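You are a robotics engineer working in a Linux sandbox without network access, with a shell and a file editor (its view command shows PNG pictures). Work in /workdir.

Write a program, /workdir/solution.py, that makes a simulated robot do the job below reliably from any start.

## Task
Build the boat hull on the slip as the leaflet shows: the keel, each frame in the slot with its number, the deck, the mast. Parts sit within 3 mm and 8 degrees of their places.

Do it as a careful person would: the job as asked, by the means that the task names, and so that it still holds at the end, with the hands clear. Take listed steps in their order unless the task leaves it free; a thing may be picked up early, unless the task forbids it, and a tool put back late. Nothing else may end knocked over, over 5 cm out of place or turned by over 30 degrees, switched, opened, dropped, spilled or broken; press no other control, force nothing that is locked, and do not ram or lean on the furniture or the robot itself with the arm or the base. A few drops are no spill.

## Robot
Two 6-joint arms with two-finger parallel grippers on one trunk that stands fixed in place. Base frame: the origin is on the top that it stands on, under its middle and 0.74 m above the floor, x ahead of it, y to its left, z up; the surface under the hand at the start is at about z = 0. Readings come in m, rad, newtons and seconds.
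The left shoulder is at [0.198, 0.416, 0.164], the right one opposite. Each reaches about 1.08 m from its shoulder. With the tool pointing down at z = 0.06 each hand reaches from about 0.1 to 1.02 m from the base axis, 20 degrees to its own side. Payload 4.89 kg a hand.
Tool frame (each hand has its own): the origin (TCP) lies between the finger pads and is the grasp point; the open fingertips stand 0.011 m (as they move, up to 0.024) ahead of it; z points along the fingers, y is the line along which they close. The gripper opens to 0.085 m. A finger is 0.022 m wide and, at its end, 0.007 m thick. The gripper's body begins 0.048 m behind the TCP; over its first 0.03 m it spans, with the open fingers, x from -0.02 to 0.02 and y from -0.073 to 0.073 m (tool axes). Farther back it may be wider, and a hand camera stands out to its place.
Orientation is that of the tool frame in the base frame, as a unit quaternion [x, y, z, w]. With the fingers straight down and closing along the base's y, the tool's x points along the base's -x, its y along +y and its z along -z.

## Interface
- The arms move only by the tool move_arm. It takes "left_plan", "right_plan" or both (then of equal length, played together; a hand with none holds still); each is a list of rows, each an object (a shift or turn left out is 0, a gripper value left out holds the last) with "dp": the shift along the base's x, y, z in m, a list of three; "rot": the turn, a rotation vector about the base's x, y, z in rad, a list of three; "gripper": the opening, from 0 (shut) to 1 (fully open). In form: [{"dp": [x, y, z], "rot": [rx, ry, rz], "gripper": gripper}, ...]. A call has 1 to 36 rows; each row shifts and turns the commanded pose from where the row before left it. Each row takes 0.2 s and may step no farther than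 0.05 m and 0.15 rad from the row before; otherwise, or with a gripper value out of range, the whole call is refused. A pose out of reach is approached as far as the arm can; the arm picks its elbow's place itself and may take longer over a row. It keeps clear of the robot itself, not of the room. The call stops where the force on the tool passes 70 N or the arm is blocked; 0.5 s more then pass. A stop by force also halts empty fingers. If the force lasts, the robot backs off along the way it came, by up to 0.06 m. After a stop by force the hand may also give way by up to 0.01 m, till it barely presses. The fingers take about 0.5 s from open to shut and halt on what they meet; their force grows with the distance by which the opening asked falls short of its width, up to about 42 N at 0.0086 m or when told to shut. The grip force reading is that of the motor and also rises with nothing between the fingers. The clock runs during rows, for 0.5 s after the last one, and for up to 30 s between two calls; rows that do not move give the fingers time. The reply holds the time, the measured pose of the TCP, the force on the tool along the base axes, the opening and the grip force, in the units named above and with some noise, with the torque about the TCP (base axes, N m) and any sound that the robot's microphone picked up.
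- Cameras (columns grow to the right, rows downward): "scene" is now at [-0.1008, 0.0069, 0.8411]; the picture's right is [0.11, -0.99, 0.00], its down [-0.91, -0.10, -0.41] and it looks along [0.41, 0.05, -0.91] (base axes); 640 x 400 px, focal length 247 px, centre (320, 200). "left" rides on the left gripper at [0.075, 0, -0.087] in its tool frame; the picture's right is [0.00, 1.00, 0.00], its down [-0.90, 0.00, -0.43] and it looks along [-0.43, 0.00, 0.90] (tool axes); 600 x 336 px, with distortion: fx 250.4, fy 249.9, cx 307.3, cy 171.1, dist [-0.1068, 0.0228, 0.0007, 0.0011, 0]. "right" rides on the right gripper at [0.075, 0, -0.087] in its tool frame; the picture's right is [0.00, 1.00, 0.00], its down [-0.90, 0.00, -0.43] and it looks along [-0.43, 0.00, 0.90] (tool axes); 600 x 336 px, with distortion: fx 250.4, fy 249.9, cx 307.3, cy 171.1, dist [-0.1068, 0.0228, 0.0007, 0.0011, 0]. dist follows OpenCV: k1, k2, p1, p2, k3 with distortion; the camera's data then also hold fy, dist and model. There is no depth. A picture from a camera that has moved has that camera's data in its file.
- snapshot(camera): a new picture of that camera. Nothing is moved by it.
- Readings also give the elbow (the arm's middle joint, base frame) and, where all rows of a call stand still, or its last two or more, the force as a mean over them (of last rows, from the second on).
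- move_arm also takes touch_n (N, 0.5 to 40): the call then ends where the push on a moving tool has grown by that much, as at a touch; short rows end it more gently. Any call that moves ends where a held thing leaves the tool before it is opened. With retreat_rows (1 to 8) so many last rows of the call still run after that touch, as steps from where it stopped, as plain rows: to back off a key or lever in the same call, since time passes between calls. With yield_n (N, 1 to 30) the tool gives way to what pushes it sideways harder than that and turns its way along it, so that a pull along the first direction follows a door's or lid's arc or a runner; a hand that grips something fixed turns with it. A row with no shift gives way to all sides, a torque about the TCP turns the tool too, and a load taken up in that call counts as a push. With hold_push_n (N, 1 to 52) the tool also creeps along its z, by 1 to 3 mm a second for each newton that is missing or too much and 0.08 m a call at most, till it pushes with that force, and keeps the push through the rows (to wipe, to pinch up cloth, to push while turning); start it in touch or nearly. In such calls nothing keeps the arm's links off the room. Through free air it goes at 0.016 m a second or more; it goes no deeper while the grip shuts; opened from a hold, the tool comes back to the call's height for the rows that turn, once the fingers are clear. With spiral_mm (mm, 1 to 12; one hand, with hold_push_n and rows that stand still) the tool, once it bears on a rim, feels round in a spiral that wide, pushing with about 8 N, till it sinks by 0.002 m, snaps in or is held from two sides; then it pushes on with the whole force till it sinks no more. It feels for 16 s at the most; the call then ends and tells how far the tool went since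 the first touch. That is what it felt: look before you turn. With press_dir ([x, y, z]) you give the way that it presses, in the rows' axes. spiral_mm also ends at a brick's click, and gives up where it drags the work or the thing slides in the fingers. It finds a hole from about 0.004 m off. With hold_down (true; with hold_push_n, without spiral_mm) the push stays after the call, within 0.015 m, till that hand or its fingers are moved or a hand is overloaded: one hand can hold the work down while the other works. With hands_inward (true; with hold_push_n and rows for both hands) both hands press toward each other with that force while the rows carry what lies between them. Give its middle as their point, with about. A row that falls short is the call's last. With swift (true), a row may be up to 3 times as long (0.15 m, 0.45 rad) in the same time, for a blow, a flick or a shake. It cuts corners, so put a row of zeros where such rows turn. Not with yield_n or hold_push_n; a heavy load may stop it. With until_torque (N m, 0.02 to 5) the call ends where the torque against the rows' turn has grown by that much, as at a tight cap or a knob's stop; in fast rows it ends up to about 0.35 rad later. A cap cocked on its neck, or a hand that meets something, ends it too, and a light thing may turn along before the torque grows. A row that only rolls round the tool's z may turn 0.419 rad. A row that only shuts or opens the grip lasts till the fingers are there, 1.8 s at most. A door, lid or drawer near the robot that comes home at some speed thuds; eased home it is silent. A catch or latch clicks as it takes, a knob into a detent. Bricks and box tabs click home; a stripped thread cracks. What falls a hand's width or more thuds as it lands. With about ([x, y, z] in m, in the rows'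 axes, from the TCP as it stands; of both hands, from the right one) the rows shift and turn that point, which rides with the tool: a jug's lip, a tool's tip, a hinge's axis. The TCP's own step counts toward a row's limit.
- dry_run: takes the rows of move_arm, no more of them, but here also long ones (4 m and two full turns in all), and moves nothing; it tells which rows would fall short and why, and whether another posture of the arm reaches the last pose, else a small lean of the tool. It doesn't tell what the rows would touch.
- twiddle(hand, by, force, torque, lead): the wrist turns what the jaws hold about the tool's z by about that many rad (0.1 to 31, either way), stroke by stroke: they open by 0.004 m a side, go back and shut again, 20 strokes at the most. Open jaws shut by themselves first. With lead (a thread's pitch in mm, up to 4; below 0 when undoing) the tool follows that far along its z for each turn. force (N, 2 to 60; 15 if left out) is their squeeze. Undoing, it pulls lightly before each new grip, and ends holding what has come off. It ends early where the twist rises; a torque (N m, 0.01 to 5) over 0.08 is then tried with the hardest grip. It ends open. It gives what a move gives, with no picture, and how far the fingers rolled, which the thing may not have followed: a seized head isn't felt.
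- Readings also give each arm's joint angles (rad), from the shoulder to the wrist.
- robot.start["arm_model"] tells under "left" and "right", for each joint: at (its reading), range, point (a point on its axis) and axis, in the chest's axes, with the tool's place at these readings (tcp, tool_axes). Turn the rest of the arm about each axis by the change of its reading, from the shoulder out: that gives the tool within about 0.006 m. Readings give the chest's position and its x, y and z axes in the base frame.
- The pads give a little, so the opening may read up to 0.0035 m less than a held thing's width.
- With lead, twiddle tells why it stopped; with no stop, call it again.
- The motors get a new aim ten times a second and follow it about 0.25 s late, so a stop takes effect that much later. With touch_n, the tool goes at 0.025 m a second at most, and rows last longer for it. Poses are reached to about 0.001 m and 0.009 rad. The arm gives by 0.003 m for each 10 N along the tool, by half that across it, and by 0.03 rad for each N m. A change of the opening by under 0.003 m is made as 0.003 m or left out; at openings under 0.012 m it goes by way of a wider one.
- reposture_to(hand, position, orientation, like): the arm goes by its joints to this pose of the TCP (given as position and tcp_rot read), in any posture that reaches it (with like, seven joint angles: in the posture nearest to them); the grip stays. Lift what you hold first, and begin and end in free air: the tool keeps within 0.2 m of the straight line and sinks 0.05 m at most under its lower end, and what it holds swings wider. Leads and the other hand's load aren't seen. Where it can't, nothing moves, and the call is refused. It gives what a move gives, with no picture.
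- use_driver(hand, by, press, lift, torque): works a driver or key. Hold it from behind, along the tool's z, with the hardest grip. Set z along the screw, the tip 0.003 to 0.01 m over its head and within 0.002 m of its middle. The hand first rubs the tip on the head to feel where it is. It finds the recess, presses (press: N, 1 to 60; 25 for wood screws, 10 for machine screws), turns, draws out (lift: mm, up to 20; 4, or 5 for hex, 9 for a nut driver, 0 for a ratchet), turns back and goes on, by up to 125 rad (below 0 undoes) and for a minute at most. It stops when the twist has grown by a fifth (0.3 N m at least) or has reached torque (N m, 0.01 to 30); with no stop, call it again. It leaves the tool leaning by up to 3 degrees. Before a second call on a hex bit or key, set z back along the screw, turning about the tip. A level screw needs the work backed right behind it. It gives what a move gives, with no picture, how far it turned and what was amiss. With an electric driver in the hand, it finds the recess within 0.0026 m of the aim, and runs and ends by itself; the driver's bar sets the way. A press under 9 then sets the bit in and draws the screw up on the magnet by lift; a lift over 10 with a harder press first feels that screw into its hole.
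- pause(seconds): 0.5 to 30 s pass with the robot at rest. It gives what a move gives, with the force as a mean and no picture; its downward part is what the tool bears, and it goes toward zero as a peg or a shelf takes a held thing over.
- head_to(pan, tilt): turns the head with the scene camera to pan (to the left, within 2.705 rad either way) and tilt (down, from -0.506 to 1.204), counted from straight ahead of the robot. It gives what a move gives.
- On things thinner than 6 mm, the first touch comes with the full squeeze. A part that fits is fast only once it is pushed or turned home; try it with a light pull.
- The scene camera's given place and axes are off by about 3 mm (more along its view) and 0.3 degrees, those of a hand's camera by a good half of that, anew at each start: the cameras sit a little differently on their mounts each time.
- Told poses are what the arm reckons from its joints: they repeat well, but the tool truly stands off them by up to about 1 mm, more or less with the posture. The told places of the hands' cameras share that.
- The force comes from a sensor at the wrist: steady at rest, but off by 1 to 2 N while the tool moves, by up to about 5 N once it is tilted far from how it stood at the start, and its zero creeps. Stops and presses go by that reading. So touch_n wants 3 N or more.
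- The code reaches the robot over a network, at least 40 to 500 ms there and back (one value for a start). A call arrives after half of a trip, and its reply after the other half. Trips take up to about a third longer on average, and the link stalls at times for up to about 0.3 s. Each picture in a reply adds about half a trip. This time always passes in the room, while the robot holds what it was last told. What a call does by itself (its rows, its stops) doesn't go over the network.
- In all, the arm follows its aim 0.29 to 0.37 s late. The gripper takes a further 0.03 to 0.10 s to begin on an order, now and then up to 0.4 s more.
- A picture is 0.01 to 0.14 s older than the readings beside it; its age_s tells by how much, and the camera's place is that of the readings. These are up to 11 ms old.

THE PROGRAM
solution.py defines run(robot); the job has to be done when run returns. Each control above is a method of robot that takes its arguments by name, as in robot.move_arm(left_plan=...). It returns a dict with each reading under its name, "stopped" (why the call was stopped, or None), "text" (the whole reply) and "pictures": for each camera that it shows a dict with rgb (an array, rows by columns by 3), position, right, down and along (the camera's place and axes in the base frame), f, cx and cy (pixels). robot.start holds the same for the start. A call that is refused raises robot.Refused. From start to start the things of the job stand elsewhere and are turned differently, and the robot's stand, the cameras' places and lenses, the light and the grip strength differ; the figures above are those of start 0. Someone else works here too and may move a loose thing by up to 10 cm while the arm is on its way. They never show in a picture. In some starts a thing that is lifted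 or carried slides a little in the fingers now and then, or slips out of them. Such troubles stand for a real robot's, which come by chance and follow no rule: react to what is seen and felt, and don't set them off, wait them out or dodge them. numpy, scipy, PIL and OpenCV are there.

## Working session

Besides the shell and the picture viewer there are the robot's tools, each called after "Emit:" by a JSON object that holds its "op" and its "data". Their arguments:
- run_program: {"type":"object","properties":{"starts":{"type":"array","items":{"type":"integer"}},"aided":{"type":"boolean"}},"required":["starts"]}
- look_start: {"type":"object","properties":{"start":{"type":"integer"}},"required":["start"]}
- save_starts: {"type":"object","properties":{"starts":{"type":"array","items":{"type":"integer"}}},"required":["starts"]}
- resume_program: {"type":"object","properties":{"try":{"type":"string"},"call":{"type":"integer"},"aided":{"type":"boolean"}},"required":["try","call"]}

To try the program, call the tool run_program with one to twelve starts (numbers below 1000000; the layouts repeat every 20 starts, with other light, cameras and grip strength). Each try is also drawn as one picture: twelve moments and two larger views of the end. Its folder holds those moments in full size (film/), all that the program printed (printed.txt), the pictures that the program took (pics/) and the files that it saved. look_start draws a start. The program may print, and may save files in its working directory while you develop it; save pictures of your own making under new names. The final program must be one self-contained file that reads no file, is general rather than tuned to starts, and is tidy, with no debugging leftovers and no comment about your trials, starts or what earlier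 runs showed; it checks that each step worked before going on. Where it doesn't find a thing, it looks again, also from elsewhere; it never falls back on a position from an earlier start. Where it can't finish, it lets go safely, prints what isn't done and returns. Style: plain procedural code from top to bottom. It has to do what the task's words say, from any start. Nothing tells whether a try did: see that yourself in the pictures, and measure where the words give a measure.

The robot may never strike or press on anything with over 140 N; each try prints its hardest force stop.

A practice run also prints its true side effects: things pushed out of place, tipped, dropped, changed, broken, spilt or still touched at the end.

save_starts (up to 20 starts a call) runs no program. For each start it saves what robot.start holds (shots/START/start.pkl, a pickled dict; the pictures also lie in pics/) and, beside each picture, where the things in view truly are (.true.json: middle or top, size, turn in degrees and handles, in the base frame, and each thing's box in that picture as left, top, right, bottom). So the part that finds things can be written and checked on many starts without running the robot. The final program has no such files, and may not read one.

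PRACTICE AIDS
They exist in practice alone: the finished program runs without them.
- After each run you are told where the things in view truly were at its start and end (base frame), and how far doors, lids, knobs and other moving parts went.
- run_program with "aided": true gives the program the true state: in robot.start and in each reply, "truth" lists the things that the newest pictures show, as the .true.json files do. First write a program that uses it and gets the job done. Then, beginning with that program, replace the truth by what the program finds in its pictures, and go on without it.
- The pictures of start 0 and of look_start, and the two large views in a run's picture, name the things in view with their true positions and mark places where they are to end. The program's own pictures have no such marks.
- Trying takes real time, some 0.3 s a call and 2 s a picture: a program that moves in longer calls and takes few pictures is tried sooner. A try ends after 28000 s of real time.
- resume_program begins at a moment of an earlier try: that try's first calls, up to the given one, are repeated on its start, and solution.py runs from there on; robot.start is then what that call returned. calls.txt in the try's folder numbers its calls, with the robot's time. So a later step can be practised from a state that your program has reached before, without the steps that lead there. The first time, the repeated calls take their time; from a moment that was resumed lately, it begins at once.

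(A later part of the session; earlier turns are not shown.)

```bash
cd /workdir; cat src/a_shapes.py src/c_motion.py
```

```text
"""Builds the boat hull on its slip: the keel, the five frames, the deck and the mast.

Every thing is found by fitting a model of its shape to the hand cameras' pictures. One hand carries a part while
the other watches, so that the part is measured against its seat just before it goes in, and again afterwards.
"""
import itertools

import cv2
import numpy as np
from scipy.optimize import linear_sum_assignment
from scipy.spatial import cKDTree
from scipy.spatial.transform import Rotation

MM = 0.001
DEG = np.pi / 180
HANDS = ("left", "right")
OTHER = {"left": "right", "right": "left"}
SIDE = {"left": 1, "right": -1}
UP = np.array([0.0, 0.0, 1.0])
RANDOM = np.random.default_rng(0)
inv = np.linalg.inv


# ---------------------------------------------------------------- poses (4 x 4 matrices)

def rigid(rotation, position):
    matrix = np.eye(4)
    matrix[:3, :3] = rotation
    matrix[:3, 3] = position
    return matrix


def pose(x=0.0, y=0.0, z=0.0, yaw=0.0, pitch=0.0, roll=0.0):
    return rigid(Rotation.from_euler("ZYX", [yaw, pitch, roll]).as_matrix(), [x, y, z])


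def twist(step):
    """The pose that a shift and a rotation vector make."""
    return rigid(Rotation.from_rotvec(step[3:]).as_matrix(), step[:3])


def untwist(matrix):
    return np.r_[matrix[:3, 3], Rotation.from_matrix(matrix[:3, :3]).as_rotvec()]


def shifted(matrix, shift):
    return rigid(matrix[:3, :3], matrix[:3, 3] + shift)


def apply(matrix, points):
    return np.asarray(points) @ matrix[:3, :3].T + matrix[:3, 3]


def unit(vectors):
    return vectors / (np.linalg.norm(vectors, axis=-1, keepdims=True) + 1e-12)


def dot(a, b):
    return (a * b).sum(-1)


# ---------------------------------------------------------------- shapes (measures in mm)

def loft(base, top, wood=True):
    """A solid between two polygons with equally many corners."""
    base, top = np.array(base, float) * MM, np.array(top, float) * MM
    if np.cross(base, np.roll(base, -1, 0)).sum(0) @ (top - base).mean(0) < 0:
        base, top = base[::-1], top[::-1]
    return [(base, top, wood)]


def prism(outline, axis, low, high, wood=True):
    outline = np.array(outline, float)
    return loft(np.insert(outline, axis, low, 1), np.insert(outline, axis, high, 1), wood)


def rectangle(x0, x1, y0, y1, z):
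    return [(x0, y0, z), (x1, y0, z), (x1, y1, z), (x0, y1, z)]


def block(x0, x1, y0, y1, z0, z1, wood=True):
    return loft(rectangle(x0, x1, y0, y1, z0), rectangle(x0, x1, y0, y1, z1), wood)


def ring(radius, z, x=0.0):
    return [(x + radius * np.cos(a), radius * np.sin(a), z) for a in np.arange(12) * np.pi / 6]


def mirrored(half):
    return half + [(-x, z) for x, z in half[::-1]]


def mesh(solids):
    """The faces of these solids, and their edges, each with the two faces that meet there."""
    faces, edges, meeting, solid_of, wood_of = [], [], [], [], []
    for number, (base, top, wood) in enumerate(solids):
        count, first = len(base), len(faces)
        faces += [base[::-1], top]
        for i in range(count):
            j, side = (i + 1) % count, first + 2 + i
            faces.append(np.array([base[i], base[j], top[j], top[i]]))
            edges += [(base[i], base[j]), (top[j], top[i]), (base[j], top[j])]
            meeting += [(side, first), (side, first + 1), (side, first + 2 + j)]
        solid_of += [number] * (count + 2)
        wood_of += [wood] * (count + 2)
    normals = unit(np.array([np.cross(face - face[0], np.roll(face, -1, 0) - face[0]).sum(0) for face in faces]))
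    return {"faces": faces, "normal": normals, "corner": np.array([face[0] for face in faces]),
            "edges": np.array(edges), "meeting": np.array(meeting), "solid": np.array(solid_of),
            "wood": np.array(wood_of)}


def make_shape(solids, halo, spacing=5 * MM):
    """A mesh with a cloud of points on its surface, and a halo of points that lie just outside its outline."""
    shape = mesh(solids)
    cloud = [np.linspace(a, b, 2 + int(np.linalg.norm(b - a) / spacing))[:-1] for a, b in shape["edges"]]
    for face, normal in zip(shape["faces"], shape["normal"]):
        u = unit(face[1] - face[0])
        plane = np.array([u, np.cross(normal, u)])
        flat = ((face - face[0]) @ plane.T).astype(np.float32)
        spans = [np.arange(low + spacing / 2, high, spacing) for low, high in zip(flat.min(0), flat.max(0))]
        inside = [p for p in itertools.product(*spans) if cv2.pointPolygonTest(flat, tuple(map(float, p)), False) > 0]
        cloud.append(face[0] + np.reshape(inside, (-1, 2)) @ plane)
    cloud = np.vstack(cloud)
    shape["cloud"] = cloud[np.unique(np.round(cloud / (0.6 * spacing)), axis=0, return_index=True)[1]]
    shape["middle"] = (cloud.min(0) + cloud.max(0)) / 2
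    halo = np.array(halo, float) * MM
    shape["halo"] = np.vstack([np.linspace(a, b, 2 + int(np.linalg.norm(b - a) / spacing))
                               for a, b in zip(halo, np.roll(halo, -1, 0))])
    return shape


SLOT_X = (79, 35, -9, -53, -97)
FRAME_WIDTH = (52, 80, 100, 90, 66)
FRAMES = tuple("frame %d" % number for number in range(1, 6))
PARTS = ("keel",) + FRAMES + ("deck", "mast")
TAB_X = (-135, 121)
MAST_X = 13
RACK_PITCH = 46


def keel_shape():
    outline = [(-145, 0), (-145, 76), (-125, 76), (-121, 56)]
    for x in SLOT_X[::-1]:
        outline += [(x - 4.75, 56), (x - 3.3, 54), (x - 3.3, 36), (x + 3.3, 36), (x + 3.3, 54), (x + 4.75, 56)]
    outline += [(103, 56), (107, 76), (145, 76), (135.5, 50.6), (120.7, 27.2), (100.4, 9), (75, 0.4), (60, 0)]
    solids = prism(outline, 1, -3, 3) + block(MAST_X - 10, MAST_X + 10, -10, 10, 28.5, 56)
    for x in TAB_X:
        solids += block(x - 6, x + 6, -3, 3, 76, 81)
        solids += loft(rectangle(x - 6, x + 6, -3, 3, 81), rectangle(x - 3.6, x + 3.6, -1.3, 1.3, 85))
    halo = [(-152, -7), (-152, 90), (-118, 90), (-114, 64), (96, 64), (100, 90), (154, 90), (130, 20), (80, -7)]
    return make_shape(solids, np.insert(halo, 1, 0, 1))


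def frame_shape(width):
    heights = (60, 47, 34, 23, 14, 7, 2.5, 0.6, 0)
    shares = (1, 0.983, 0.947, 0.885, 0.81, 0.71, 0.6, 0.47, 0.25)
    half = [(share * width / 2, z) for share, z in zip(shares, heights)] + [(4.75, 0), (3.3, 2), (3.3, 20)]
    halo = mirrored([(width / 2 + 5, 66), (width / 2 + 4, 30), (0.35 * width + 4, -5)])
    return make_shape(prism(mirrored(half), 1, -3, 3), np.insert(halo, 1, 0, 1), 4 * MM)


def deck_shape():
    half = list(zip((-149, -125, -100, -75, -55, -35, -15, 5, 25, 50, 80, 110, 143, 149),
                    (22, 29, 36.2, 42.45, 46.65, 49.8, 51.2, 49.6, 45.7, 38.6, 28.7, 17.8, 5.3, 2.7)))
    outline = half + [(x, -y) for x, y in half[::-1]]
    solids = prism(outline, 2, 0, 4) + block(-71, -1.6, -17.3, 17.3, 4, 22, False) + block(-74, 1, -20, 20, 22, 25)
    halo = [(1.05 * x, y + 7 * np.sign(y), 2) for x, y in outline]
    return make_shape(solids, halo)


def mast_shape():
    steps = [ring(radius, z) for radius, z in ((5, 0), (5, 92), (3.7, 173), (4.5, 178), (2.4, 182))]
    solids = [solid for low, high in zip(steps, steps[1:]) for solid in loft(low, high)]
    halo = [(0, -11, -8), (0, 11, -8), (0, 11, 190), (0, -11, 190)]
    return make_shape(solids, halo, 4 * MM)


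def slip_shape():
    solids = block(-155, 155, -45, 45, 0, 12, False)
    for side in (-1, 1):
        rail = [(3.15, 12), (18.15, 12), (18.15, 25), (5.2, 25), (3.15, 21.8)]
        solids += prism([(side * y, z) for y, z in rail], 0, -127.7, 79)
    solids += prism([(-152.8, 12), (-140.4, 12), (-140.4, 42.7), (-143.6, 50), (-152.8, 50)], 1, -15, 15)
    solids += prism([(108, 12), (135, 12), (135, 37.2), (125.5, 37.2), (108, 21)], 1, -15, 15)
    return make_shape(solids, rectangle(-165, 165, -55, 55, 0))


def rack_shape():
    solids = block(-65, 65, -120, 120, 0, 8, False)
    for y in RACK_PITCH * np.arange(-2, 3):
        solids += block(-30, 30, y + 3.5, y + 9.6, 8, 32) + block(-30, 30, y - 9.6, y - 3.5, 8, 32)
    return make_shape(solids, rectangle(-75, 75, -130, 130, 0))


def board_shape():
    solids = block(-150, 150, -95, 95, 0, 8, False) + block(-139, -113, -93, -67, 8, 34)
    for x in (-90, 53):
        solids += block(x - 15, x + 15, 69.3, 77.5, 8, 23.7) + block(x - 15, x + 15, 54.5, 62.7, 8, 23.7)
    return make_shape(solids, rectangle(-160, 160, -105, 105, 0), 6 * MM)


SHAPE = {"keel": keel_shape(), "deck": deck_shape(), "mast": mast_shape(), "slip": slip_shape(),
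         "rack": rack_shape(), "board": board_shape()}
SHAPE.update({name: frame_shape(width) for name, width in zip(FRAMES, FRAME_WIDTH)})

# Where the keel and the mast stand on their board, and where each part belongs on the thing that takes it.
ON_BOARD = {"keel": pose(1 * MM, 66 * MM, 8 * MM), "mast": pose(-126 * MM, -80 * MM, 8 * MM)}
SEAT = {"keel": ("slip", pose(6 * MM, 0, 12 * MM)), "deck": ("keel", pose(0, 0, 76 * MM)),
        "mast": ("deck", pose(MAST_X * MM, 0, -44 * MM))}
SEAT.update({name: ("keel", pose(x * MM, 0, 16 * MM, np.pi / 2)) for name, x in zip(FRAMES, SLOT_X)})

FULL_GAP = 0.085


def tip_reach(gap):
    """How far the fingertips stand ahead of the TCP at this opening."""
    return np.interp(gap, [0, 0.021, 0.0425, 0.059, 0.0725, 0.085], [0.024, 0.024, 0.022, 0.0192, 0.0155, 0.0107])


def hand_boxes(gap):
    """The hand as boxes in the tool frame: both pads first, then fingers, knuckles, body and camera."""
    g, tip = gap / 2 / MM, tip_reach(gap) / MM
    boxes = []
    for half_width, inner, outer, back, front in ((11, g, g + 7, tip - 38, tip), (11, g + 7, g + 13, tip - 40, tip - 6),
                                                  (19.5, g + 2, g + 31, tip - 60, tip - 39)):
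        boxes += [(-half_width, half_width, inner, outer, back, front),
                  (-half_width, half_width, -outer, -inner, back, front)]
    wide = max(64, g + 32)
    boxes += [(-19.5, 19.5, -wide, wide, -95, min(tip - 60, -45)), (-40, 40, -42, 42, -200, -95),
              (-56, 93, -20, 20, -128, -82)]
    return np.array(boxes, float)


# ---------------------------------------------------------------- the arms' reach, and what is in their way

ARM = {hand: {"tool": np.eye(4), "gap": FULL_GAP, "part": None, "hold": None} for hand in HANDS}
ROOM = {"sides": (-0.6, 0.6), "y": np.array([0.0]), "far": np.array([0.8])}  # the free bench, till it is measured
DOWN = pose(pitch=np.pi)
WRIST_BACK, WRIST_ASIDE, WRIST_LINK = 0.242, 0.134, 0.1
UPPER_ARM, FOREARM, SHOULDER_HEIGHT = 0.425, 0.392, 0.164
CAMERA = pose(0.075, 0, -0.087, pitch=-0.443)  # on the tool; it looks along its z


def known_world():
    """Every thing's pose, with the parts that the hands hold."""
    world = dict(WHERE)
    world.update({arm["part"]: arm["tool"] @ arm["hold"] for arm in ARM.values() if arm["part"]})
    return world


def arm_axes(hand, heading):
    """The foot of the arm, the way that it points, and the side to which its shoulder and wrist stand out."""
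    ahead = np.array([np.cos(heading), np.sin(heading), 0])
    return np.array([0.06, 0.42 * SIDE[hand], 0]), ahead, SIDE[hand] * np.cross(ahead, UP)


def posture(hand, tool):
    """The tool's pose in the arm's own terms: heading, radius, height, pitch, lean and roll."""
    x, y, _ = apply(tool, (0, 0, -WRIST_BACK)) - arm_axes(hand, 0)[0]
    radius = np.sqrt(max(x * x + y * y - WRIST_ASIDE ** 2, 0))
    heading = np.arctan2(y, x) + SIDE[hand] * np.arctan2(WRIST_ASIDE, radius)
    turn = (pose(yaw=-heading) @ tool @ DOWN)[:3, :3]
    return np.array([heading, radius, tool[2, 3], np.arctan2(turn[0, 2], turn[2, 2]),
                     np.arcsin(np.clip(-turn[1, 2], -1, 1)), np.arctan2(turn[1, 0], turn[1, 1])])


def tool_at(hand, state):
    foot, ahead, aside = arm_axes(hand, state[0])
    tool = pose(yaw=state[0], pitch=state[3], roll=state[4]) @ pose(yaw=state[5]) @ DOWN
    tool[:3, 3] = foot + state[1] * ahead + WRIST_ASIDE * aside + WRIST_BACK * tool[:3, 2]
    tool[2, 3] = state[2]
    return tool


def links(hand, tool):
    """Points along the upper arm and along the rest of the arm, and the posture; None where it is out of reach."""
    state = posture(hand, tool)
    foot, ahead, aside = arm_axes(hand, state[0])
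    wrist = apply(tool, (0, 0, -WRIST_BACK))
    bend = wrist - WRIST_LINK * (np.cos(state[3]) * ahead - np.sin(state[3]) * UP)
    shoulder = foot + SHOULDER_HEIGHT * UP
    out, up = (bend - shoulder) @ ahead, (bend - shoulder) @ UP
    span = np.hypot(out, up)
    if not 0.13 < span < 0.8 or state[1] < 0.03 or abs(state[4]) > 1.2 or abs(state[5]) > 2.95 or abs(state[0]) > 2.8:
        return None
    slope = np.arctan2(up, out) + np.arccos((UPPER_ARM ** 2 + span ** 2 - FOREARM ** 2) / (2 * UPPER_ARM * span))
    elbow = shoulder + UPPER_ARM * (np.cos(slope) * ahead + np.sin(slope) * UP)
    end = shoulder + out * ahead + up * UP
    rest = np.vstack([np.linspace(elbow, end, 7), np.linspace(end, bend, 3)[1:], np.linspace(bend, wrist, 3)[1:]])
    return np.linspace(shoulder, elbow, 8) + 0.138 * aside, rest, state


def strain(hand, tool):
    """How awkward the pose is for the arm: 0 when easy, infinite when out of reach or into the robot itself."""
    arm = links(hand, tool)
    if arm is None:
        return np.inf
    upper, rest, state = arm
    gripper = apply(tool, [(0, 0, -0.04), (0, 0, -0.11), (0, 0, -0.18), (0.055, 0, -0.1), (0, 0, -WRIST_BACK)])
    own = np.vstack([upper, arm_axes(hand, 0)[0] + np.outer((0.03, 0.1, 0.16), UP)])
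    room = min(np.linalg.norm(gripper[:, None] - own, axis=2).min() - 0.1,
               np.linalg.norm(np.vstack([upper, rest, gripper])[:, :2], axis=1).min() - 0.085)
    if room < 0:
        return np.inf
    return 20 * max(0.04 - room, 0) + max(abs(state[5]) - 2.5, 0) + max(abs(state[4]) - 0.8, 0)


def box_corners(boxes):
    return np.array([corner for box in boxes for corner in itertools.product(box[0:2], box[2:4], box[4:6])])


def hand_cloud(gap):
    """Points on the hand's surface, in the tool frame."""
    grids = [np.meshgrid(*[np.linspace(low, high, 2 + int((high - low) / 9)) for low, high in box.reshape(3, 2)])
             for box in hand_boxes(gap)]
    return np.vstack([np.stack(grid, -1).reshape(-1, 3) for grid in grids]) * MM


def distance_to_boxes(points, boxes):
    low, high = boxes[:, 0::2], boxes[:, 1::2]
    points = points[((points > low.min(0) - 0.03) & (points < high.max(0) + 0.03)).all(1)][:, None]
    outside = np.maximum(low - points, points - high)
    return (np.linalg.norm(np.maximum(outside, 0), axis=2) + np.minimum(outside.max(2), 0)).min(initial=0.03)


def padded_boxes(gap):
    """The hand's boxes in m, with some more room round all but the fingers."""
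    boxes = hand_boxes(gap)
    boxes[4:] += np.outer([1.5, 1.5, 3, 5, 5], [-1, 1] * 3)
    return boxes * MM


def obstacles(hand, without=(), other_hand=True):
    """What this hand and its load must keep clear of: a cloud of points, and the other arm's links."""
    other = ARM[OTHER[hand]]
    clouds = [apply(place, SHAPE[name]["cloud"]) for name, place in known_world().items()
              if name not in without and name != ARM[hand]["part"]]
    arm = links(OTHER[hand], other["tool"]) if other_hand else None
    if other_hand:
        clouds.append(apply(other["tool"], hand_cloud(other["gap"])))
    cloud = np.vstack(clouds + [[(0, 0, -1)]])
    return {"cloud": cloud, "tree": cKDTree(cloud), "arm": arm[1] if arm else np.array([(0, 0, -1)])}


def room_at(points):
    """How far the points are from the bench top, from its sides, and from what stands at its back."""
    x, y, z = points.T
    back = np.minimum(np.interp(y, ROOM["y"], ROOM["far"]) + 0.7 * z, ROOM["far"].max())
    return np.minimum.reduce([z, y - ROOM["sides"][0], ROOM["sides"][1] - y, 0.8 * (back - x)])


def clearance(hand, tool, gap, others, load=None):
    """The least distance, up to 0.03 m, of the hand, its arm and its load (points in the tool frame) from all else."""
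    arm = links(hand, tool)
    if arm is None:
        return -1
    boxes = padded_boxes(gap)
    corners = apply(tool, box_corners(boxes))
    near = others["cloud"][others["cloud"][:, 2] > corners[:, 2].min() - 0.03]
    distances = [distance_to_boxes(apply(inv(tool), near), boxes), room_at(corners).min(),
                 room_at(np.vstack(arm[:2])).min() - 0.065,
                 others["tree"].query(arm[1], distance_upper_bound=0.1)[0].min() - 0.06,
                 np.linalg.norm(arm[1][:, None] - others["arm"], axis=2).min() - 0.125]
    if load is not None:
        points = apply(tool, load)
        distances += [room_at(points).min(), others["tree"].query(points, distance_upper_bound=0.04)[0].min() - 2 * MM,
                      np.linalg.norm(points[:, None] - np.vstack([arm[0], others["arm"]]), axis=2).min() - 0.075]
    return min(distances)


def load_of(hand):
    arm = ARM[hand]
    return apply(arm["hold"], SHAPE[arm["part"]]["cloud"][::3]) if arm["part"] else None


def effort(one, other):
    """The size of a move, in rows at full speed."""
    step = untwist(inv(one) @ other)
    return max(np.linalg.norm(step[:3]) / 0.04, np.linalg.norm(step[3:]) / 0.125)


def path_through(hand, states):
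    """Tool poses, about half a row apart, through these postures."""
    path = [tool_at(hand, states[0])]
    for one, other in zip(states, states[1:]):
        count = int(max(2 * effort(tool_at(hand, one), tool_at(hand, other)), 16 * abs(other[5] - one[5]))) + 1
        path += [tool_at(hand, state) for state in np.linspace(one, other, count + 1)[1:]]
    return path


def ways(hand, start, goal):
    """Paths from start to goal: the direct one, then ones that rise, swing wide, or roll early or late."""
    first, last = posture(hand, start), posture(hand, goal)
    yield path_through(hand, [first, last])
    for rise, bulge, rolled in sorted(itertools.product((0, 0.025, 0.05, 0.09, 0.14, 0.2), (0, 0.07, -0.05), (0.5, 0, 1)),
                                      key=lambda way: way[0] + 0.6 * abs(way[1]) + 0.05 * abs(way[2] - 0.5)):
        up, down = first.copy(), last.copy()
        up[2] = down[2] = max(first[2], last[2]) + rise
        middle = (up + down) / 2 + (0, bulge, 0, 0, 0, (rolled - 0.5) * (last[5] - first[5]))
        yield path_through(hand, [first, up, middle, down, last])


# ---------------------------------------------------------------- moving

def note(reply):
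    for hand, arm in ARM.items():
        arm["tool"] = rigid(Rotation.from_quat(reply[hand + "_tcp_rot"]).as_matrix(), reply[hand + "_position"])
        arm["gap"] = max(reply[hand + "_finger_gap"], 0.0)


def rows_along(path):
    return [{"dp": (other[:3, 3] - one[:3, 3]).tolist(), "rot": untwist(other @ inv(one))[3:].tolist()}
            for one, other in zip(path, path[1:])]


def in_reach(robot, hand, path):
    """Whether the robot itself finds that the hand can follow the path, which begins where the hand is."""
    picked = np.unique(np.linspace(0, len(path) - 1, 20).round().astype(int))
    try:
        text = robot.dry_run(**{hand + "_plan": rows_along([path[index] for index in picked])})["text"]
    except robot.Refused as refusal:
        log("dry refused", refusal)
        return False
    log("dry", hand, np.round(path[-1][:3, 3], 3), text[:200]) if "fall short" in text else None
    return "fall short" not in text


def play(robot, hand, rows, **options):
    """Runs the rows. Returns whether they all ran, and the part in the hand, if any, is still there."""
    arm, stopped = ARM[hand], None
    for begin in range(0, len(rows), 36):
        reply = robot.move_arm(**{hand + "_plan": rows[begin:begin + 36]}, **options)
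        note(reply)
        stopped = reply["stopped"]
        if stopped:
            break
    if arm["part"] and (arm["gap"] < 2 * MM or "left the tool" in str(stopped)):
        print("The %s slipped out of the %s hand." % (arm["part"], hand))
        LOST[arm["part"]] = (arm["tool"] @ arm["hold"])[:3, 3]
        arm["part"] = None
        note(robot.pause(seconds=1))
        return False
    return not stopped


def follow(robot, hand, path, gap=None, speed=1.0, **options):
    """Takes the hand along the path, starting and ending gently."""
    along = np.r_[0, np.cumsum([effort(one, other) + 1e-9 for one, other in zip(path, path[1:])])]
    count = int(along[-1] / speed) + 2 if along[-1] > 0.3 else 1
    pace = np.minimum(np.minimum(np.arange(count), np.arange(count)[::-1]) + 0.5, 1)
    poses = [path[0]]
    for index in np.interp(np.cumsum(pace) / pace.sum() * along[-1], along, np.arange(len(path))):
        before = min(int(index), len(path) - 2)
        poses.append(path[before] @ twist((index - before) * untwist(inv(path[before]) @ path[before + 1])))
    rows = rows_along(poses) + [{}]
    if gap is not None:
        rows[0]["gripper"] = min(gap / FULL_GAP, 1.0)
    return play(robot, hand, rows, **options)


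def slide(robot, hand, shift, speed=0.6, **options):
    """Moves the hand in a straight line."""
    tool = ARM[hand]["tool"]
    return follow(robot, hand, [tool, shifted(tool, shift)], speed=speed, **options)


def set_gap(robot, hand, gap):
    return play(robot, hand, [{"gripper": min(gap / FULL_GAP, 1.0)}])


def travel(robot, hand, goal, gap=None, margin=0.015):
    """Takes the hand to the goal by the first way that is clear. Returns whether it got there."""
    arm, others, load = ARM[hand], obstacles(hand), load_of(hand)
    widest = max(arm["gap"], gap or 0)
    start_room, goal_room = (clearance(hand, tool, widest, others, load) for tool in (arm["tool"], goal))
    refused = 0
    for path in ways(hand, arm["tool"], goal):
        gone = np.r_[0, np.cumsum([0.04 * effort(one, other) for one, other in zip(path, path[1:])])]
        wanted = np.minimum(np.minimum(start_room + 0.15 * gone, goal_room + 0.15 * (gone[-1] - gone)), margin) - 2 * MM
        if all(clearance(hand, path[index], widest, others, load) >= wanted[index]
               for index in RANDOM.permutation(len(path))):
            if in_reach(robot, hand, path):
                return follow(robot, hand, path, gap) and effort(arm["tool"], goal) < 0.25
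            refused += 1
            if refused == 4:
                break
    log("no way", hand, np.round(goal[:3, 3], 3), "start room %.3f goal room %.3f" % (start_room, goal_room))
    return False


def park(robot, hand):
    """Takes an empty hand out of the way, high over its own side of the bench."""
    for x, y, z in ((0.4, 0.36, 0.33), (0.45, 0.25, 0.38)):
        goal = pose(x, y * SIDE[hand], z, pitch=0.3) @ DOWN
        if effort(ARM[hand]["tool"], goal) < 0.25 or travel(robot, hand, goal, FULL_GAP):
            return True
    return False
```

```bash
cd /workdir; cat src/b_vision.py src/d_grips.py
```

```text
# ---------------------------------------------------------------- pictures

WHERE = {}  # each thing's pose, as far as it is known; a held part has its pose in ARM instead
MOUNT = {hand: np.eye(4) for hand in HANDS}  # how each hand's camera truly sits against its told place
TINT = {}  # each camera's colour of the bench
FINE = 2  # models are drawn this many times finer than the pictures


def develop(picture, camera, hands):
    """A picture without distortion, with maps of how surely each pixel shows wood, and the bench."""
    rgb = picture["rgb"].astype(np.float32)
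    rows, columns = rgb.shape[:2]
    lens = np.array([[picture["f"], 0, picture["cx"]], [0, picture.get("fy", picture["f"]), picture["cy"]], [0, 0, 1]])
    size = (columns + 60, rows + 24)
    plain = np.array([[picture["f"], 0, size[0] / 2], [0, picture["f"], size[1] / 2], [0, 0, 1]])
    x, y = cv2.initUndistortRectifyMap(lens, np.array(picture.get("dist", [0.0] * 5)), None, plain, size, cv2.CV_32FC1)
    rgb = np.clip(cv2.remap(rgb, x, y, cv2.INTER_CUBIC, borderMode=cv2.BORDER_REPLICATE), 0, 255)
    tone = np.log(cv2.GaussianBlur(rgb, (0, 0), 0.7) + 6)
    colour = np.dstack([tone[..., 0] - tone[..., 1], tone[..., 1] - tone[..., 2], tone[..., 1]])
    green = colour[colour[..., 0] - 0.35 * colour[..., 1] < -0.2]
    if len(green) > 3000:
        TINT[camera] = np.median(green[green[:, 2] >= np.percentile(green[:, 2], 70)], axis=0)
    red, yellow, bright = np.moveaxis(colour - TINT.get(camera, (-0.23, 0.19, 4.8)), 2, 0)
    bench = 0.5 - 0.5 * np.tanh((red - 0.3 * yellow - 0.14) / 0.06)
    glare = np.clip((rgb[..., 0] - 225) / 25, 0, 1)
    wood = 0.5 + 0.5 * np.tanh((red + 0.5 * yellow + 0.04 * np.minimum(bright, 0) + 0.16 * glare - 0.3) / 0.08)
    axes = Rotation.from_matrix(np.array([picture["right"], picture["down"], picture["along"]]).T).as_matrix()
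    return {"camera": camera, "told": rigid(axes, picture["position"]), "f": picture["f"], "centre": plain[:2, 2],
            "rgb": rgb, "wood": (wood * (1 - bench)).astype(np.float32), "bench": bench.astype(np.float32),
            "valid": (x > 1) & (x < columns - 2) & (y > 1) & (y < rows - 2), "hands": hands, "nudge": np.eye(4)}


def eye(view):
    return view["told"] @ MOUNT.get(view["camera"], np.eye(4)) @ view["nudge"]


def pixels(view, points):
    """Where points, given in the camera's frame, show in the picture."""
    return view["f"] * points[..., :2] / np.maximum(points[..., 2:], 1e-3) + view["centre"]


def read(image, places, scale=1):
    """The image's values at these places of the picture; beyond it, those at its border."""
    at = ((places + 0.5) * scale).astype(int)
    return image[np.clip(at[..., 1], 0, image.shape[0] - 1), np.clip(at[..., 0], 0, image.shape[1] - 1)]


def draw(view, world):
    """What the camera would see of the world and the hands: depth and face at each pixel, and each face's data."""
    meshes = [(name, SHAPE[name], place) for name, place in world.items()]
    for hand, (tool, gap) in view["hands"].items():
        boxes = hand_boxes(gap)[:7 if hand == view["camera"] else None] + 0.7 * np.array([-1, 1] * 3)
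        meshes.append((hand, mesh([solid for box in boxes for solid in block(*box, wood=False)]), tool))
    height, width = FINE * np.array(view["valid"].shape)
    depth, label = np.full((height, width), 9, np.float32), np.zeros((height, width), np.int32)
    across = (((np.arange(width) + 0.5) / FINE - 0.5 - view["centre"][0]) / view["f"]).astype(np.float32)
    down = (((np.arange(height) + 0.5) / FINE - 0.5 - view["centre"][1]) / view["f"]).astype(np.float32)
    first, normals, levels, solids, wood = {}, [np.zeros((1, 3))], [[9]], [[-1]], [[False]]
    for name, shape, place in meshes:
        relative = inv(eye(view)) @ place
        first[name] = sum(map(len, solids))
        normals.append(shape["normal"] @ relative[:3, :3].T)
        solids.append(shape["solid"] + first[name])
        wood.append(shape["wood"])
        levels.append(dot(normals[-1], apply(relative, shape["corner"])))
        for face in np.nonzero(levels[-1] < 0)[0]:
            corners = apply(relative, shape["faces"][face])
            outline = (pixels(view, corners) + 0.5) * FINE - 0.5
            x0, y0 = np.maximum(outline.min(0), 0).astype(int)
            x1, y1 = np.minimum(outline.max(0) + 2, (width, height)).astype(int)
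            if x0 >= x1 or y0 >= y1 or corners[:, 2].min() < 0.005:
                continue
            covered = np.zeros((y1 - y0, x1 - x0), np.uint8)
            cv2.fillPoly(covered, [np.round((outline - (x0, y0)) * 16).astype(np.int32)], 1, shift=4)
            nx, ny, nz = normals[-1][face].astype(np.float32)
            slant = np.minimum(nx * across[None, x0:x1] + ny * down[y0:y1, None] + nz, np.float32(-1e-4))
            z = np.clip(np.float32(levels[-1][face]) / slant, corners[:, 2].min(), corners[:, 2].max())
            nearer = (covered > 0) & (z < depth[y0:y1, x0:x1])
            depth[y0:y1, x0:x1][nearer] = z[nearer]
            label[y0:y1, x0:x1][nearer] = first[name] + face
    return {"depth": depth, "face": label, "first": first, "normal": np.vstack(normals),
            "level": np.concatenate(levels), "solid": np.concatenate(solids), "wood": np.concatenate(wood)}


# ---------------------------------------------------------------- fitting models to the pictures' edges

STEP = 0.5  # pixels between two readings across an edge


def visible_edges(view, drawing, name, place):
    """Points along the thing's visible edges (camera frame), the way out across each, and which part wood from none."""
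    shape, relative = SHAPE[name], inv(eye(view)) @ place
    normals = shape["normal"] @ relative[:3, :3].T
    front = (dot(normals, apply(relative, shape["corner"])) < 0)[shape["meeting"]]
    sharp = dot(*normals[shape["meeting"].T]) < 0.8
    ends = apply(relative, shape["edges"])
    run = np.diff(pixels(view, ends), axis=1)[:, 0]
    wanted = np.where(front.all(1), sharp, front.any(1)) & (ends[..., 2].min(1) > 0.02)
    counts = np.where(wanted, np.minimum(np.linalg.norm(run, axis=1) / 3 + 0.3, 100), 0).astype(int)
    edge = np.repeat(np.arange(len(ends)), counts)
    share = (np.arange(len(edge)) - np.repeat(np.cumsum(counts) - counts, counts) + 0.5) / counts[edge]
    points = ends[edge, 0] + share[:, None] * (ends[edge, 1] - ends[edge, 0])
    out = unit(run[edge, ::-1] * (-1, 1)) * np.where(front[edge, :1], 1, -1)
    pair = np.where(front[edge, :1], shape["meeting"][edge], shape["meeting"][edge, ::-1]) + drawing["first"][name]
    at, z = pixels(view, points), points[:, 2]
    inner, outer, beyond = (read(drawing["face"], at + far * out, FINE) for far in (-1.2, 1.2, 3.5))
    inner_z, outer_z = (read(drawing["depth"], at + far * out, FINE) for far in (-1.2, 1.2))
    own = (drawing["solid"][inner] == drawing["solid"][pair[:, 0]]) & (np.abs(inner_z - z) < 0.08 * z)
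    apart = np.abs(dot(drawing["normal"][outer], points) - drawing["level"][outer]) > 1.5 * MM
    apart |= dot(drawing["normal"][inner], drawing["normal"][outer]) < 0.8
    outline = own & apart & (outer_z > 0.985 * z) & (outer != inner)
    crease = (inner == pair[:, 0]) & (outer == pair[:, 1])
    keep = np.where(front[edge].all(1), crease, outline)
    keep &= read(view["valid"], at + 4 * out) & read(view["valid"], at - 4 * out)
    border = drawing["wood"][inner] & ~drawing["wood"][outer] & ~drawing["wood"][beyond]
    return points[keep], out[keep], border[keep]


def across_edges(view, at, out, border, reach):
    """The contrast across each edge at offsets up to reach, and how well each offset would suit the model."""
    offsets = np.arange(-reach - 3, reach + 3.1, STEP)
    colour, wood = 0, 0
    for aside in (-1, 0, 1):
        xy = (at[:, None] + offsets[:, None] * out[:, None] + aside * out[:, None, ::-1] * (1, -1)).astype(np.float32)
        colour = colour + cv2.remap(view["rgb"], xy, None, cv2.INTER_CUBIC, borderMode=cv2.BORDER_REPLICATE) / 3
        wood = wood + cv2.remap(view["wood"], xy, None, cv2.INTER_LINEAR, borderMode=cv2.BORDER_REPLICATE) / 3
    slope = np.linalg.norm(colour[:, 8:-4] - colour[:, 4:-8], axis=2)
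    contrast = slope / (np.linalg.norm(colour[:, 6:-6], axis=2) + 60)
    strength = contrast ** 2 / (contrast ** 2 + 0.09 ** 2)
    fall = (wood[:, :-12] + wood[:, 2:-10] - wood[:, 12:] - wood[:, 10:-2]) / 2
    return slope, strength, np.where(border[:, None], 0.6 * strength + 0.7 * fall, strength)


def leverage(view, points, out):
    """How many pixels each edge point moves across its edge for each metre that it moves along the camera's axes."""
    return view["f"] / points[:, 2:] * np.c_[out, -dot(out, points[:, :2]) / points[:, 2]]


def best_step(jacobian, suits, done, spread):
    """The small move of a body that suits its edges best, found by sampling ever closer round the best ones."""
    middle, rows = suits.shape[1] // 2, np.arange(len(suits))
    steps = np.vstack([np.zeros(6), RANDOM.normal(size=(1500, 6)) * spread * RANDOM.uniform(0.2, 1.2, (1500, 1))])
    width = 1 / np.sqrt(1 / spread ** 2 + (jacobian ** 2).mean(0) / (0.3 * middle * STEP) ** 2)
    for shrink in (1, 0.7, 0.5, 0.35, 0.25, 0.15, 0):
        columns = np.round(steps @ jacobian.T / STEP).astype(int)
        gains = np.where(np.abs(columns) <= middle, suits[rows, np.clip(columns + middle, 0, 2 * middle)], 0.1)
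        best = steps[np.argsort(-gains.mean(1) + 0.004 * (((steps + done) / spread) ** 2).sum(1))[:25]]
        steps = np.vstack([best, np.repeat(best, 20, 0) + RANDOM.normal(size=(500, 6)) * width * shrink])
    return best[0]


def nearest_peak(slope, strength):
    """The offset of the strongest edge near the middle of each row, and how far to trust it."""
    middle, rows = slope.shape[1] // 2, np.arange(len(slope))
    peaks = (slope[:, 1:-1] >= slope[:, :-2]) & (slope[:, 1:-1] > slope[:, 2:])
    near = np.exp(-2 * (np.arange(1 - middle, middle) / middle) ** 2)
    column = (peaks * np.sqrt(slope[:, 1:-1]) * near).argmax(1) + 1
    before, top, after = (slope[rows, column + shift] for shift in (-1, 0, 1))
    fraction = np.clip(0.5 * (before - after) / np.minimum(before - 2 * top + after, -1e-6), -0.5, 0.5)
    return (column - middle + fraction) * STEP, peaks.any(1) * strength[rows, column]


def spread_of(shift, turn):
    """How unsure a pose is: mm along and degrees about each of its axes."""
    return np.r_[np.ones(3) * shift * MM, np.ones(3) * turn * DEG]


def fit(views, world, bodies, sweeps=(14, 6), calibrate=False):
    """Moves each body, a tuple (names, pivot, spread), till its edges lie on the pictures' edges.

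    Returns the new world, and for each name how well it fits (about 1 at best) and on how many points.
    """
    views, start, world = [dict(view) for view in views], world, dict(world)
    loose = spread_of(1.5, 0.2) if calibrate else spread_of(0.01, 0.001)
    spreads = np.array([body[2] for body in bodies] + [spread_of(0.45, 0.06)] * len(views) + [loose] * 2)
    done, mounts = np.zeros_like(spreads), dict(MOUNT)
    for reach in sweeps + (3, 2.5, 2, None):
        marks = []
        for number, view in enumerate(views):
            drawing = draw(view, world)
            for index, (names, pivot, _) in enumerate(bodies):
                to_pivot = inv(pivot @ twist(done[index])) @ eye(view)
                for name in names:
                    points, out, border = visible_edges(view, drawing, name, world[name])
                    if len(points):
                        pull = leverage(view, points, out)
                        push = pull @ to_pivot[:3, :3].T
                        jacobian = np.zeros((len(points),) + done.shape)
                        jacobian[:, index] = np.c_[push, np.cross(apply(to_pivot, points), push)]
                        jacobian[:, len(bodies) + number] = -np.c_[pull, np.cross(points, pull)]
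                        jacobian[:, HANDS.index(view["camera"]) - 2] = jacobian[:, len(bodies) + number]
                        marks.append((index, name, jacobian,
                                      *across_edges(view, pixels(view, points), out, border, reach or 1)))
        if reach is None or not marks:
            break
        if reach in sweeps:
            for index in {mark[0] for mark in marks}:
                jacobian, suits = (np.vstack([mark[part] for mark in marks if mark[0] == index]) for part in (2, 5))
                some = RANDOM.permutation(len(suits))[:600]
                done[index] += best_step(jacobian[some, index], suits[some], done[index], spreads[index])
        else:
            jacobian, slope, strength = (np.vstack([mark[part] for mark in marks]) for part in (2, 3, 4))
            jacobian = jacobian.reshape(len(jacobian), -1)
            offsets, trust = nearest_peak(slope, strength)
            step, stiffness = np.zeros(done.size), spreads.ravel() ** -2
            for _ in range(6):
                weights = trust / (1 + ((offsets - jacobian @ step) / (0.4 * reach)) ** 2) ** 2
                step = np.linalg.solve(jacobian.T @ (jacobian * weights[:, None]) + np.diag(stiffness),
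                                       jacobian.T @ (weights * offsets) - stiffness * done.ravel())
            done += step.reshape(done.shape)
        for (names, pivot, _), step in zip(bodies, done):
            world.update({name: pivot @ twist(step) @ inv(pivot) @ start[name] for name in names})
        for view, step in zip(views, done[len(bodies):]):
            view["nudge"] = twist(step)
        if calibrate:
            MOUNT.update({hand: mounts[hand] @ twist(step) for hand, step in zip(HANDS, done[-2:])})
    quality = {}
    for name in sum((list(body[0]) for body in bodies), []):
        suits = np.concatenate([[]] + [mark[5][:, 1:-1].max(1) for mark in marks if mark[1] == name])
        quality[name] = (suits.sum() / (len(suits) + 10), len(suits))
    return world, quality


# ---------------------------------------------------------------- searching the pictures for a thing

def evidence(view, world):
    """Maps that speak for (+1) or against (-1) wood that no known thing accounts for, and the bare bench."""
    drawing = draw(view, world)
    faces = drawing["face"][::FINE, ::FINE]
    widen = np.ones((5, 5), np.uint8)
    known = cv2.dilate(drawing["wood"][faces].astype(np.uint8), widen) > 0
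    hand = faces >= min(drawing["first"][hand] for hand in view["hands"])
    seen = view["valid"] & ~hand
    seen[[0, -1]] = seen[:, [0, -1]] = False
    wood = np.where(known, np.minimum(2 * view["wood"] - 1, 0), 2 * view["wood"] - 1)
    return np.dstack([wood, 2 * view["bench"] - 1]) * seen[..., None].astype(np.float32)


def probes(names, places):
    """Points that tell whether these things are there, and what each adds for wood and for bench."""
    first = SHAPE[names[0]]
    cloud = np.vstack([apply(place, SHAPE[name]["cloud"]) for name, place in zip(names, places)])
    if names[0] in PARTS:
        groups = [(cloud, 110, (1, 0)), (first["halo"], 60, (-0.6, 0))]
    else:
        top = first["faces"][1][0, 2]
        plate, above = cloud[np.abs(cloud[:, 2] - top) < 1e-4], cloud[cloud[:, 2] > top + 6 * MM]
        plate = plate[cKDTree(above[:, :2]).query(plate[:, :2])[0] > 10 * MM]
        groups = [(above, 70, (0.5, 0)), (plate, 70, (-0.15, -0.45)), (first["halo"], 50, (0, 0.5))]
    points = np.vstack([group[RANDOM.choice(len(group), count)] for group, count, _ in groups])
    return points, np.vstack([np.tile(weights, (count, 1)) / count for _, count, weights in groups])


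def support(views, maps, poses, points, weights):
    """How well the maps bear out the probe points, for each of many poses."""
    points = np.c_[points, np.ones(len(points))].astype(np.float32)
    total = np.zeros(len(poses))
    for view, image in zip(views, maps):
        relative = (inv(eye(view)) @ poses)[:, :3].astype(np.float32)
        for begin in range(0, len(poses), 2000):
            seen = (relative[begin:begin + 2000].reshape(-1, 4) @ points.T).reshape(-1, 3, len(points))
            scale = np.float32(view["f"]) / np.maximum(seen[:, 2], np.float32(0.01))
            x, y = (seen[:, axis] * scale + np.float32(view["centre"][axis]) for axis in (0, 1))
            values = cv2.remap(image, np.clip(x, -9, 999), np.clip(y, -9, 999), cv2.INTER_LINEAR)
            total[begin:begin + 2000] += values.reshape(len(values), -1) @ weights.ravel().astype(np.float32)
    return total


def many_poses(rotations, positions):
    poses = np.tile(np.eye(4), (len(positions), 1, 1))
    poses[:, :3, :3], poses[:, :3, 3] = rotations, positions
    return poses


def above_bench(name, poses):
    """The poses, raised where they would have the thing reach into the bench."""
    lowest = (poses[:, 2, :3] @ SHAPE[name]["edges"][:, 0].T).min(1) + poses[:, 2, 3]
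    poses[:, 2, 3] -= np.minimum(lowest, 0)
    return poses


def seeds(name, views, maps, zone, standing, count=12000):
    """Random poses of the thing where the maps leave room for it; standing is its height if it stands upright."""
    spots = RANDOM.uniform((*zone[0], 0), (*zone[1], 0.2 if standing is None else 0.03), (120000, 3))
    spots[:, 2] *= RANDOM.uniform(size=len(spots))
    merit = support(views, maps, many_poses(np.eye(3), spots), np.zeros((1, 3)), np.array([[1, -0.5 * (name not in PARTS)]]))
    spots = spots[RANDOM.choice(np.argsort(-merit)[:400 if standing is None else 8000], count)]
    yaws = Rotation.from_rotvec(np.outer(RANDOM.uniform(-np.pi, np.pi, count), UP))
    cloud = SHAPE[name]["cloud"]
    if standing is not None:
        spots -= yaws.apply(0.5 * cloud[RANDOM.choice(len(cloud), count)])
        spots[:, 2] = standing
        return many_poses(yaws.as_matrix(), spots)
    rolls = RANDOM.choice([0, 0, 0, 0, 2] if name == "deck" else [0, 1, 1, -1, -1], count) * np.pi / 2
    tilts = RANDOM.normal(size=(count, 3)) * RANDOM.choice([0.03, 0.1, 0.3, 0.8], (count, 1))
    turns = yaws * Rotation.from_rotvec(tilts) * Rotation.from_rotvec(np.outer(rolls, (1, 0, 0)))
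    return above_bench(name, many_poses(turns.as_matrix(), spots - turns.apply(cloud[RANDOM.choice(len(cloud), count)])))


def search(names, places, views, world, zone, standing=None):
    """The likeliest few poses of a thing (the first of names; the others ride on it at places) within the zone."""
    name = names[0]
    maps = [evidence(view, world) for view in views]
    points, weights = probes(names, places)
    middle = SHAPE[name]["middle"]
    free = np.ones(6) if standing is None else np.array([1, 1, 0, 0, 0, 1])
    poses = seeds(name, views, maps, zone, standing)
    scores = support(views, maps, poses, points, weights)
    for round_, shrink in enumerate(np.geomspace(1, 0.1, 24)):
        kept = np.argsort(-scores)[:max(40, 300 - 25 * round_)]
        poses, scores = np.repeat(poses[kept], 12, 0), np.repeat(scores[kept], 12)
        steps = RANDOM.normal(size=(len(poses), 6)) * free * shrink * ([0.015] * 3 + [0.25] * 3)
        steps *= (RANDOM.uniform(size=steps.shape) < 0.6) * (np.arange(len(poses)) % 12 > 0)[:, None]
        turned = Rotation.from_rotvec(steps[:, 3:]).as_matrix() @ poses[:, :3, :3]
        poses = many_poses(turned, poses[:, :3, 3] + (poses[:, :3, :3] - turned) @ middle + steps[:, :3])
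        scores = support(views, maps, above_bench(name, poses), points, weights)
        winners = scores.reshape(-1, 12).argmax(1) + np.arange(0, len(poses), 12)
        poses, scores = poses[winners], scores[winners]
    found = []
    for index in np.argsort(-scores):
        if scores[index] > 0.6 * scores.max() and all(misfit(name, poses[index], other) > 0.012 for other in found):
            found.append(poses[index])
    return found[:6]


def likenesses(name):
    """The turns after which the thing looks and serves the same."""
    count = 12 if name == "mast" else 2 if name in FRAMES + ("rack",) else 1
    return [pose(yaw=2 * np.pi * i / count) for i in range(count)]


def misfit(name, one, other):
    """The farthest that a corner of the thing lies from where it would in the other pose."""
    corners = SHAPE[name]["edges"][:, 0]
    return min(np.linalg.norm(apply(one @ turn, corners) - apply(other, corners), axis=1).max()
               for turn in likenesses(name))


# ---------------------------------------------------------------- ways to hold each part

X, Y, Z = np.eye(3)


def grips_at(contact, closing, approach, width, depth, cost, leans=(0,), spare=18):
    """Grips on two faces width apart (mm) round the contact point, with the fingertips going depth past it.

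    The tool comes along approach, leaning about the closing axis, with its camera on either side.
    """
    grips = []
    for lean, side in itertools.product(leans, (1, -1)):
        along = Rotation.from_rotvec(lean * closing).apply(approach)
        axes = np.array([np.cross(side * closing, along), side * closing, along]).T
        place = np.array(contact) * MM + along * (depth * MM - tip_reach(width * MM))
        grips.append({"tool": rigid(axes, place), "width": width * MM, "gap": min((width + spare) * MM, FULL_GAP),
                      "cost": cost + 0.8 * abs(lean)})
    return grips


def edge_grips(contact, closing, width, cost):
    """Grips across a plate from either of its faces, for a plate that lies."""
    return [grip for side in (1, -1) for depth, extra in ((9, 0), (6, 0.15), (4, 0.3), (2.3, 0.5), (1.2, 0.9))
            for grip in grips_at(contact, closing, side * Y, width, depth, cost + extra, spare=14)
            + grips_at(contact, closing, side * Y, width, depth - 2, cost + extra + 0.3, (-0.3, 0.3), spare=14)]


def keel_grips():
    grips = []
    for x, cost in ((-31, 0), (57, 0.6), (-75, 0.6)):
        grips += grips_at((x, 0, 56), Y, -Z, 6, 30, cost) + grips_at((x, 0, 44), Y, -Z, 6, 12, cost + 0.2, (-0.5, 0.5))
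        grips += grips_at((x, 0, 56), Y, -Z, 6, 18, cost + 0.4)
    for x, cost in ((-75, 0.8), (57, 0.9), (-31, 0.8)):
        grips += edge_grips((x, 0, 28), Z, 56, cost)
    return grips


def frame_grips(width):
    half = width / 2
    grips = grips_at((0, 0, 60), Y, -Z, 6, 17, 0.3) + grips_at((0, 0, 52), Y, -Z, 6, 7, 0.4, (-0.4, 0.4))
    for side in (1, -1):
        for x, cost in ((17, 0), (24, 0.1)):
            grips += grips_at((side * x, 0, 60), Y, -Z, 6, 29, cost) if x + 8 < half else []
        grips += grips_at((side * (half - 8), 0, 50), Y, -Z, 6, 10, 0.4, side * np.array([0, 0.4, 0.8, 1.2]))
        grips += grips_at((side * (half - 4), 0, 52), Y, -Z, 6, 6, 0.7, side * np.array([0.4, 0.8, 1.2]))
        grips += grips_at((side * half, 0, 35), Y, -side * X, 6, 14, 1.2, (0, 0.6, -0.6))
    grips += grips_at((0, 0, 0), Y, Z, 6, 22, 1.4)
    if width <= 80:
        grips += grips_at((0, 0, 50), X, -Z, width, 10, 0.9 + width / 100, (0, -0.35, 0.35, -0.7, 0.7), spare=12)
        grips += edge_grips((0, 0, 47), X, width, 0.4 + width / 100)
    for x in (0, -0.13 * width, 0.13 * width):
        grips += edge_grips((x, 0, 30), Z, 60, 1 + abs(x) / 100)
    return grips


def deck_grips():
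    grips = []
    for x, cost in ((-25, 0), (-55, 0.4)):
        grips += grips_at((x, 0, 25), Y, -Z, 40, 18, cost, spare=24) + grips_at((x, 0, 25), Y, -Z, 40, 11, cost + 0.5)
        grips += grips_at((x, 0, 23), Y, -Z, 40, 11, cost + 0.3, (-0.8, -0.4, 0.4, 0.8), spare=24)
    for x, width in ((-105, 70), (62, 70)):
        for side in (1, -1):
            grips += grips_at((x, 0, 2), Y, side * Z, width, 8, 1.5, (0, -0.5, 0.5, -0.9, 0.9))
    for side in (1, -1):
        grips += grips_at((25, side * 45, 2), Z, -side * Y, 4, 20, 1.2, (0, -0.6, 0.6))
    return grips


def mast_grips():
    grips = []
    for turn in likenesses("mast")[:6]:
        closing = turn[:3, 1]
        grips += grips_at((0, 0, 150), closing, -Z, 8.4, 15, 0, spare=22)
        for z, cost in ((150, 0.2), (115, 0.3), (80, 0.8)):
            grips += grips_at((0, 0, z), closing, -Z, 9, 8, cost, (-0.8, -0.4, 0.4, 0.8), spare=22)
            grips += grips_at((0, 0, z), closing, -Z, 9, -2, cost + 0.5, (-0.9, 0.9), spare=22)
            grips += grips_at((0, 0, z), closing, -Z, 9, 3, cost + 0.2, (-np.pi / 2, np.pi / 2), spare=22)
    return grips


def usable(name, grips):
    """The grips in which nothing but the pads meets the part, the best first."""
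    return sorted((grip for grip in grips if distance_to_boxes(apply(inv(grip["tool"]), SHAPE[name]["cloud"]),
                                                               hand_boxes(grip["gap"]) * MM) > MM),
                  key=lambda grip: grip["cost"])


GRIPS = {"keel": keel_grips(), "deck": deck_grips(), "mast": mast_grips()}
GRIPS.update({name: frame_grips(width) for name, width in zip(FRAMES, FRAME_WIDTH)})
GRIPS = {name: usable(name, grips) for name, grips in GRIPS.items()}

# How far above its seat each part first meets something.
ENTRY = {"keel": 0.038, "deck": 0.009, "mast": 0.048, **dict.fromkeys(FRAMES, 0.04)}
HOVER = 0.025
BACK_OFF = 0.05
RELEASE = 0.009


def seat_of(name, world):
    base, place = SEAT[name]
    return world[base] @ place


def backed(tool, distance=BACK_OFF):
    return tool @ pose(z=-distance)


def cost_to_reach(hand, tool, gaps, others):
    """The strain of closing in on this pose along the fingers; infinite where something is in the way."""
    cost = max(strain(hand, tool), strain(hand, backed(tool)))
    clear = cost < np.inf and all(clearance(hand, tool, gap, others) > 0.4 * MM for gap in gaps) and all(
        clearance(hand, backed(tool, distance), gaps[-1], others) > MM for distance in (0.02, BACK_OFF))
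    return cost if clear else np.inf


def ways_to_seat(hand, name, hold, width, others):
    """The turns of the part in its seat with which this hold can put it there, as (cost, turn), the best first."""
    options = []
    for turn in likenesses(name):
        tool = seat_of(name, WHERE) @ turn @ inv(hold)
        above = shifted(tool, (ENTRY[name] + HOVER) * UP)
        if tool[2, 2] < -0.3 and strain(hand, above) < np.inf:
            cost = cost_to_reach(hand, tool, (width + RELEASE,), others) + 0.06 * abs(posture(hand, tool)[5])
            if cost < np.inf and clearance(hand, above, width, others) > 5 * MM:
                options.append((cost, turn))
    return sorted(options, key=lambda option: option[0])


def second_grips(hand, name, hold, gap, others):
    """The grips by which this hand could take the part from the other's hold, and seat it, as (cost, grip)."""
    giver = apply(inv(hold), hand_cloud(gap))
    options = []
    for index, grip in enumerate(GRIPS[name]):
        cosine = grip["tool"][:3, 2] @ hold[2, :3]
        if grip["tool"][2, 2] < -0.3 and -0.6 < cosine < 0.5 and all(
                distance_to_boxes(apply(inv(backed(grip["tool"], distance)), giver), padded_boxes(grip["gap"])) > 2 * MM
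                for distance in (0, 0.025)):
            if (hand, index) not in others:
                others[hand, index] = ways_to_seat(hand, name, inv(grip["tool"]), grip["width"], others)
            options += [(grip["cost"] + cost, grip) for cost, _ in others[hand, index][:1]]
    return sorted(options, key=lambda option: option[0])


def ways_to_take(name):
    """Hands and grips that can take the part where it is and get it to its seat, the best first."""
    others = obstacles("left", (name,), other_hand=False)
    takes = []
    for hand, grip in itertools.product(HANDS, GRIPS[name]):
        tool = WHERE[name] @ grip["tool"]
        if tool[2, 2] < -0.3:
            cost = grip["cost"] + cost_to_reach(hand, tool, (grip["width"], grip["gap"]), others)
            cost += 0.5 * (1 + tool[2, 2]) - 0.5 * SIDE[hand] * tool[1, 3] + 0.06 * abs(posture(hand, tool)[5])
            takes += [(cost, hand, grip)] if cost < np.inf else []
    takes.sort(key=lambda take: take[0])
    options = []
    for cost, hand, grip in takes[:60]:
        seats = ways_to_seat(hand, name, inv(grip["tool"]), grip["width"], others)
        options += [(cost + seat[0], hand, grip) for seat in seats[:1]]
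    for cost, hand, grip in takes[:0 if len(options) > 3 else 24]:
        seconds = second_grips(OTHER[hand], name, inv(grip["tool"]), grip["width"] + 0.014, others)
        options += [(cost + 1.5 + second[0], hand, grip) for second in seconds[:1]]
    log("takes", len(takes), "options", len(options))
    return [option[1:] for option in sorted(options, key=lambda option: option[0])]
```

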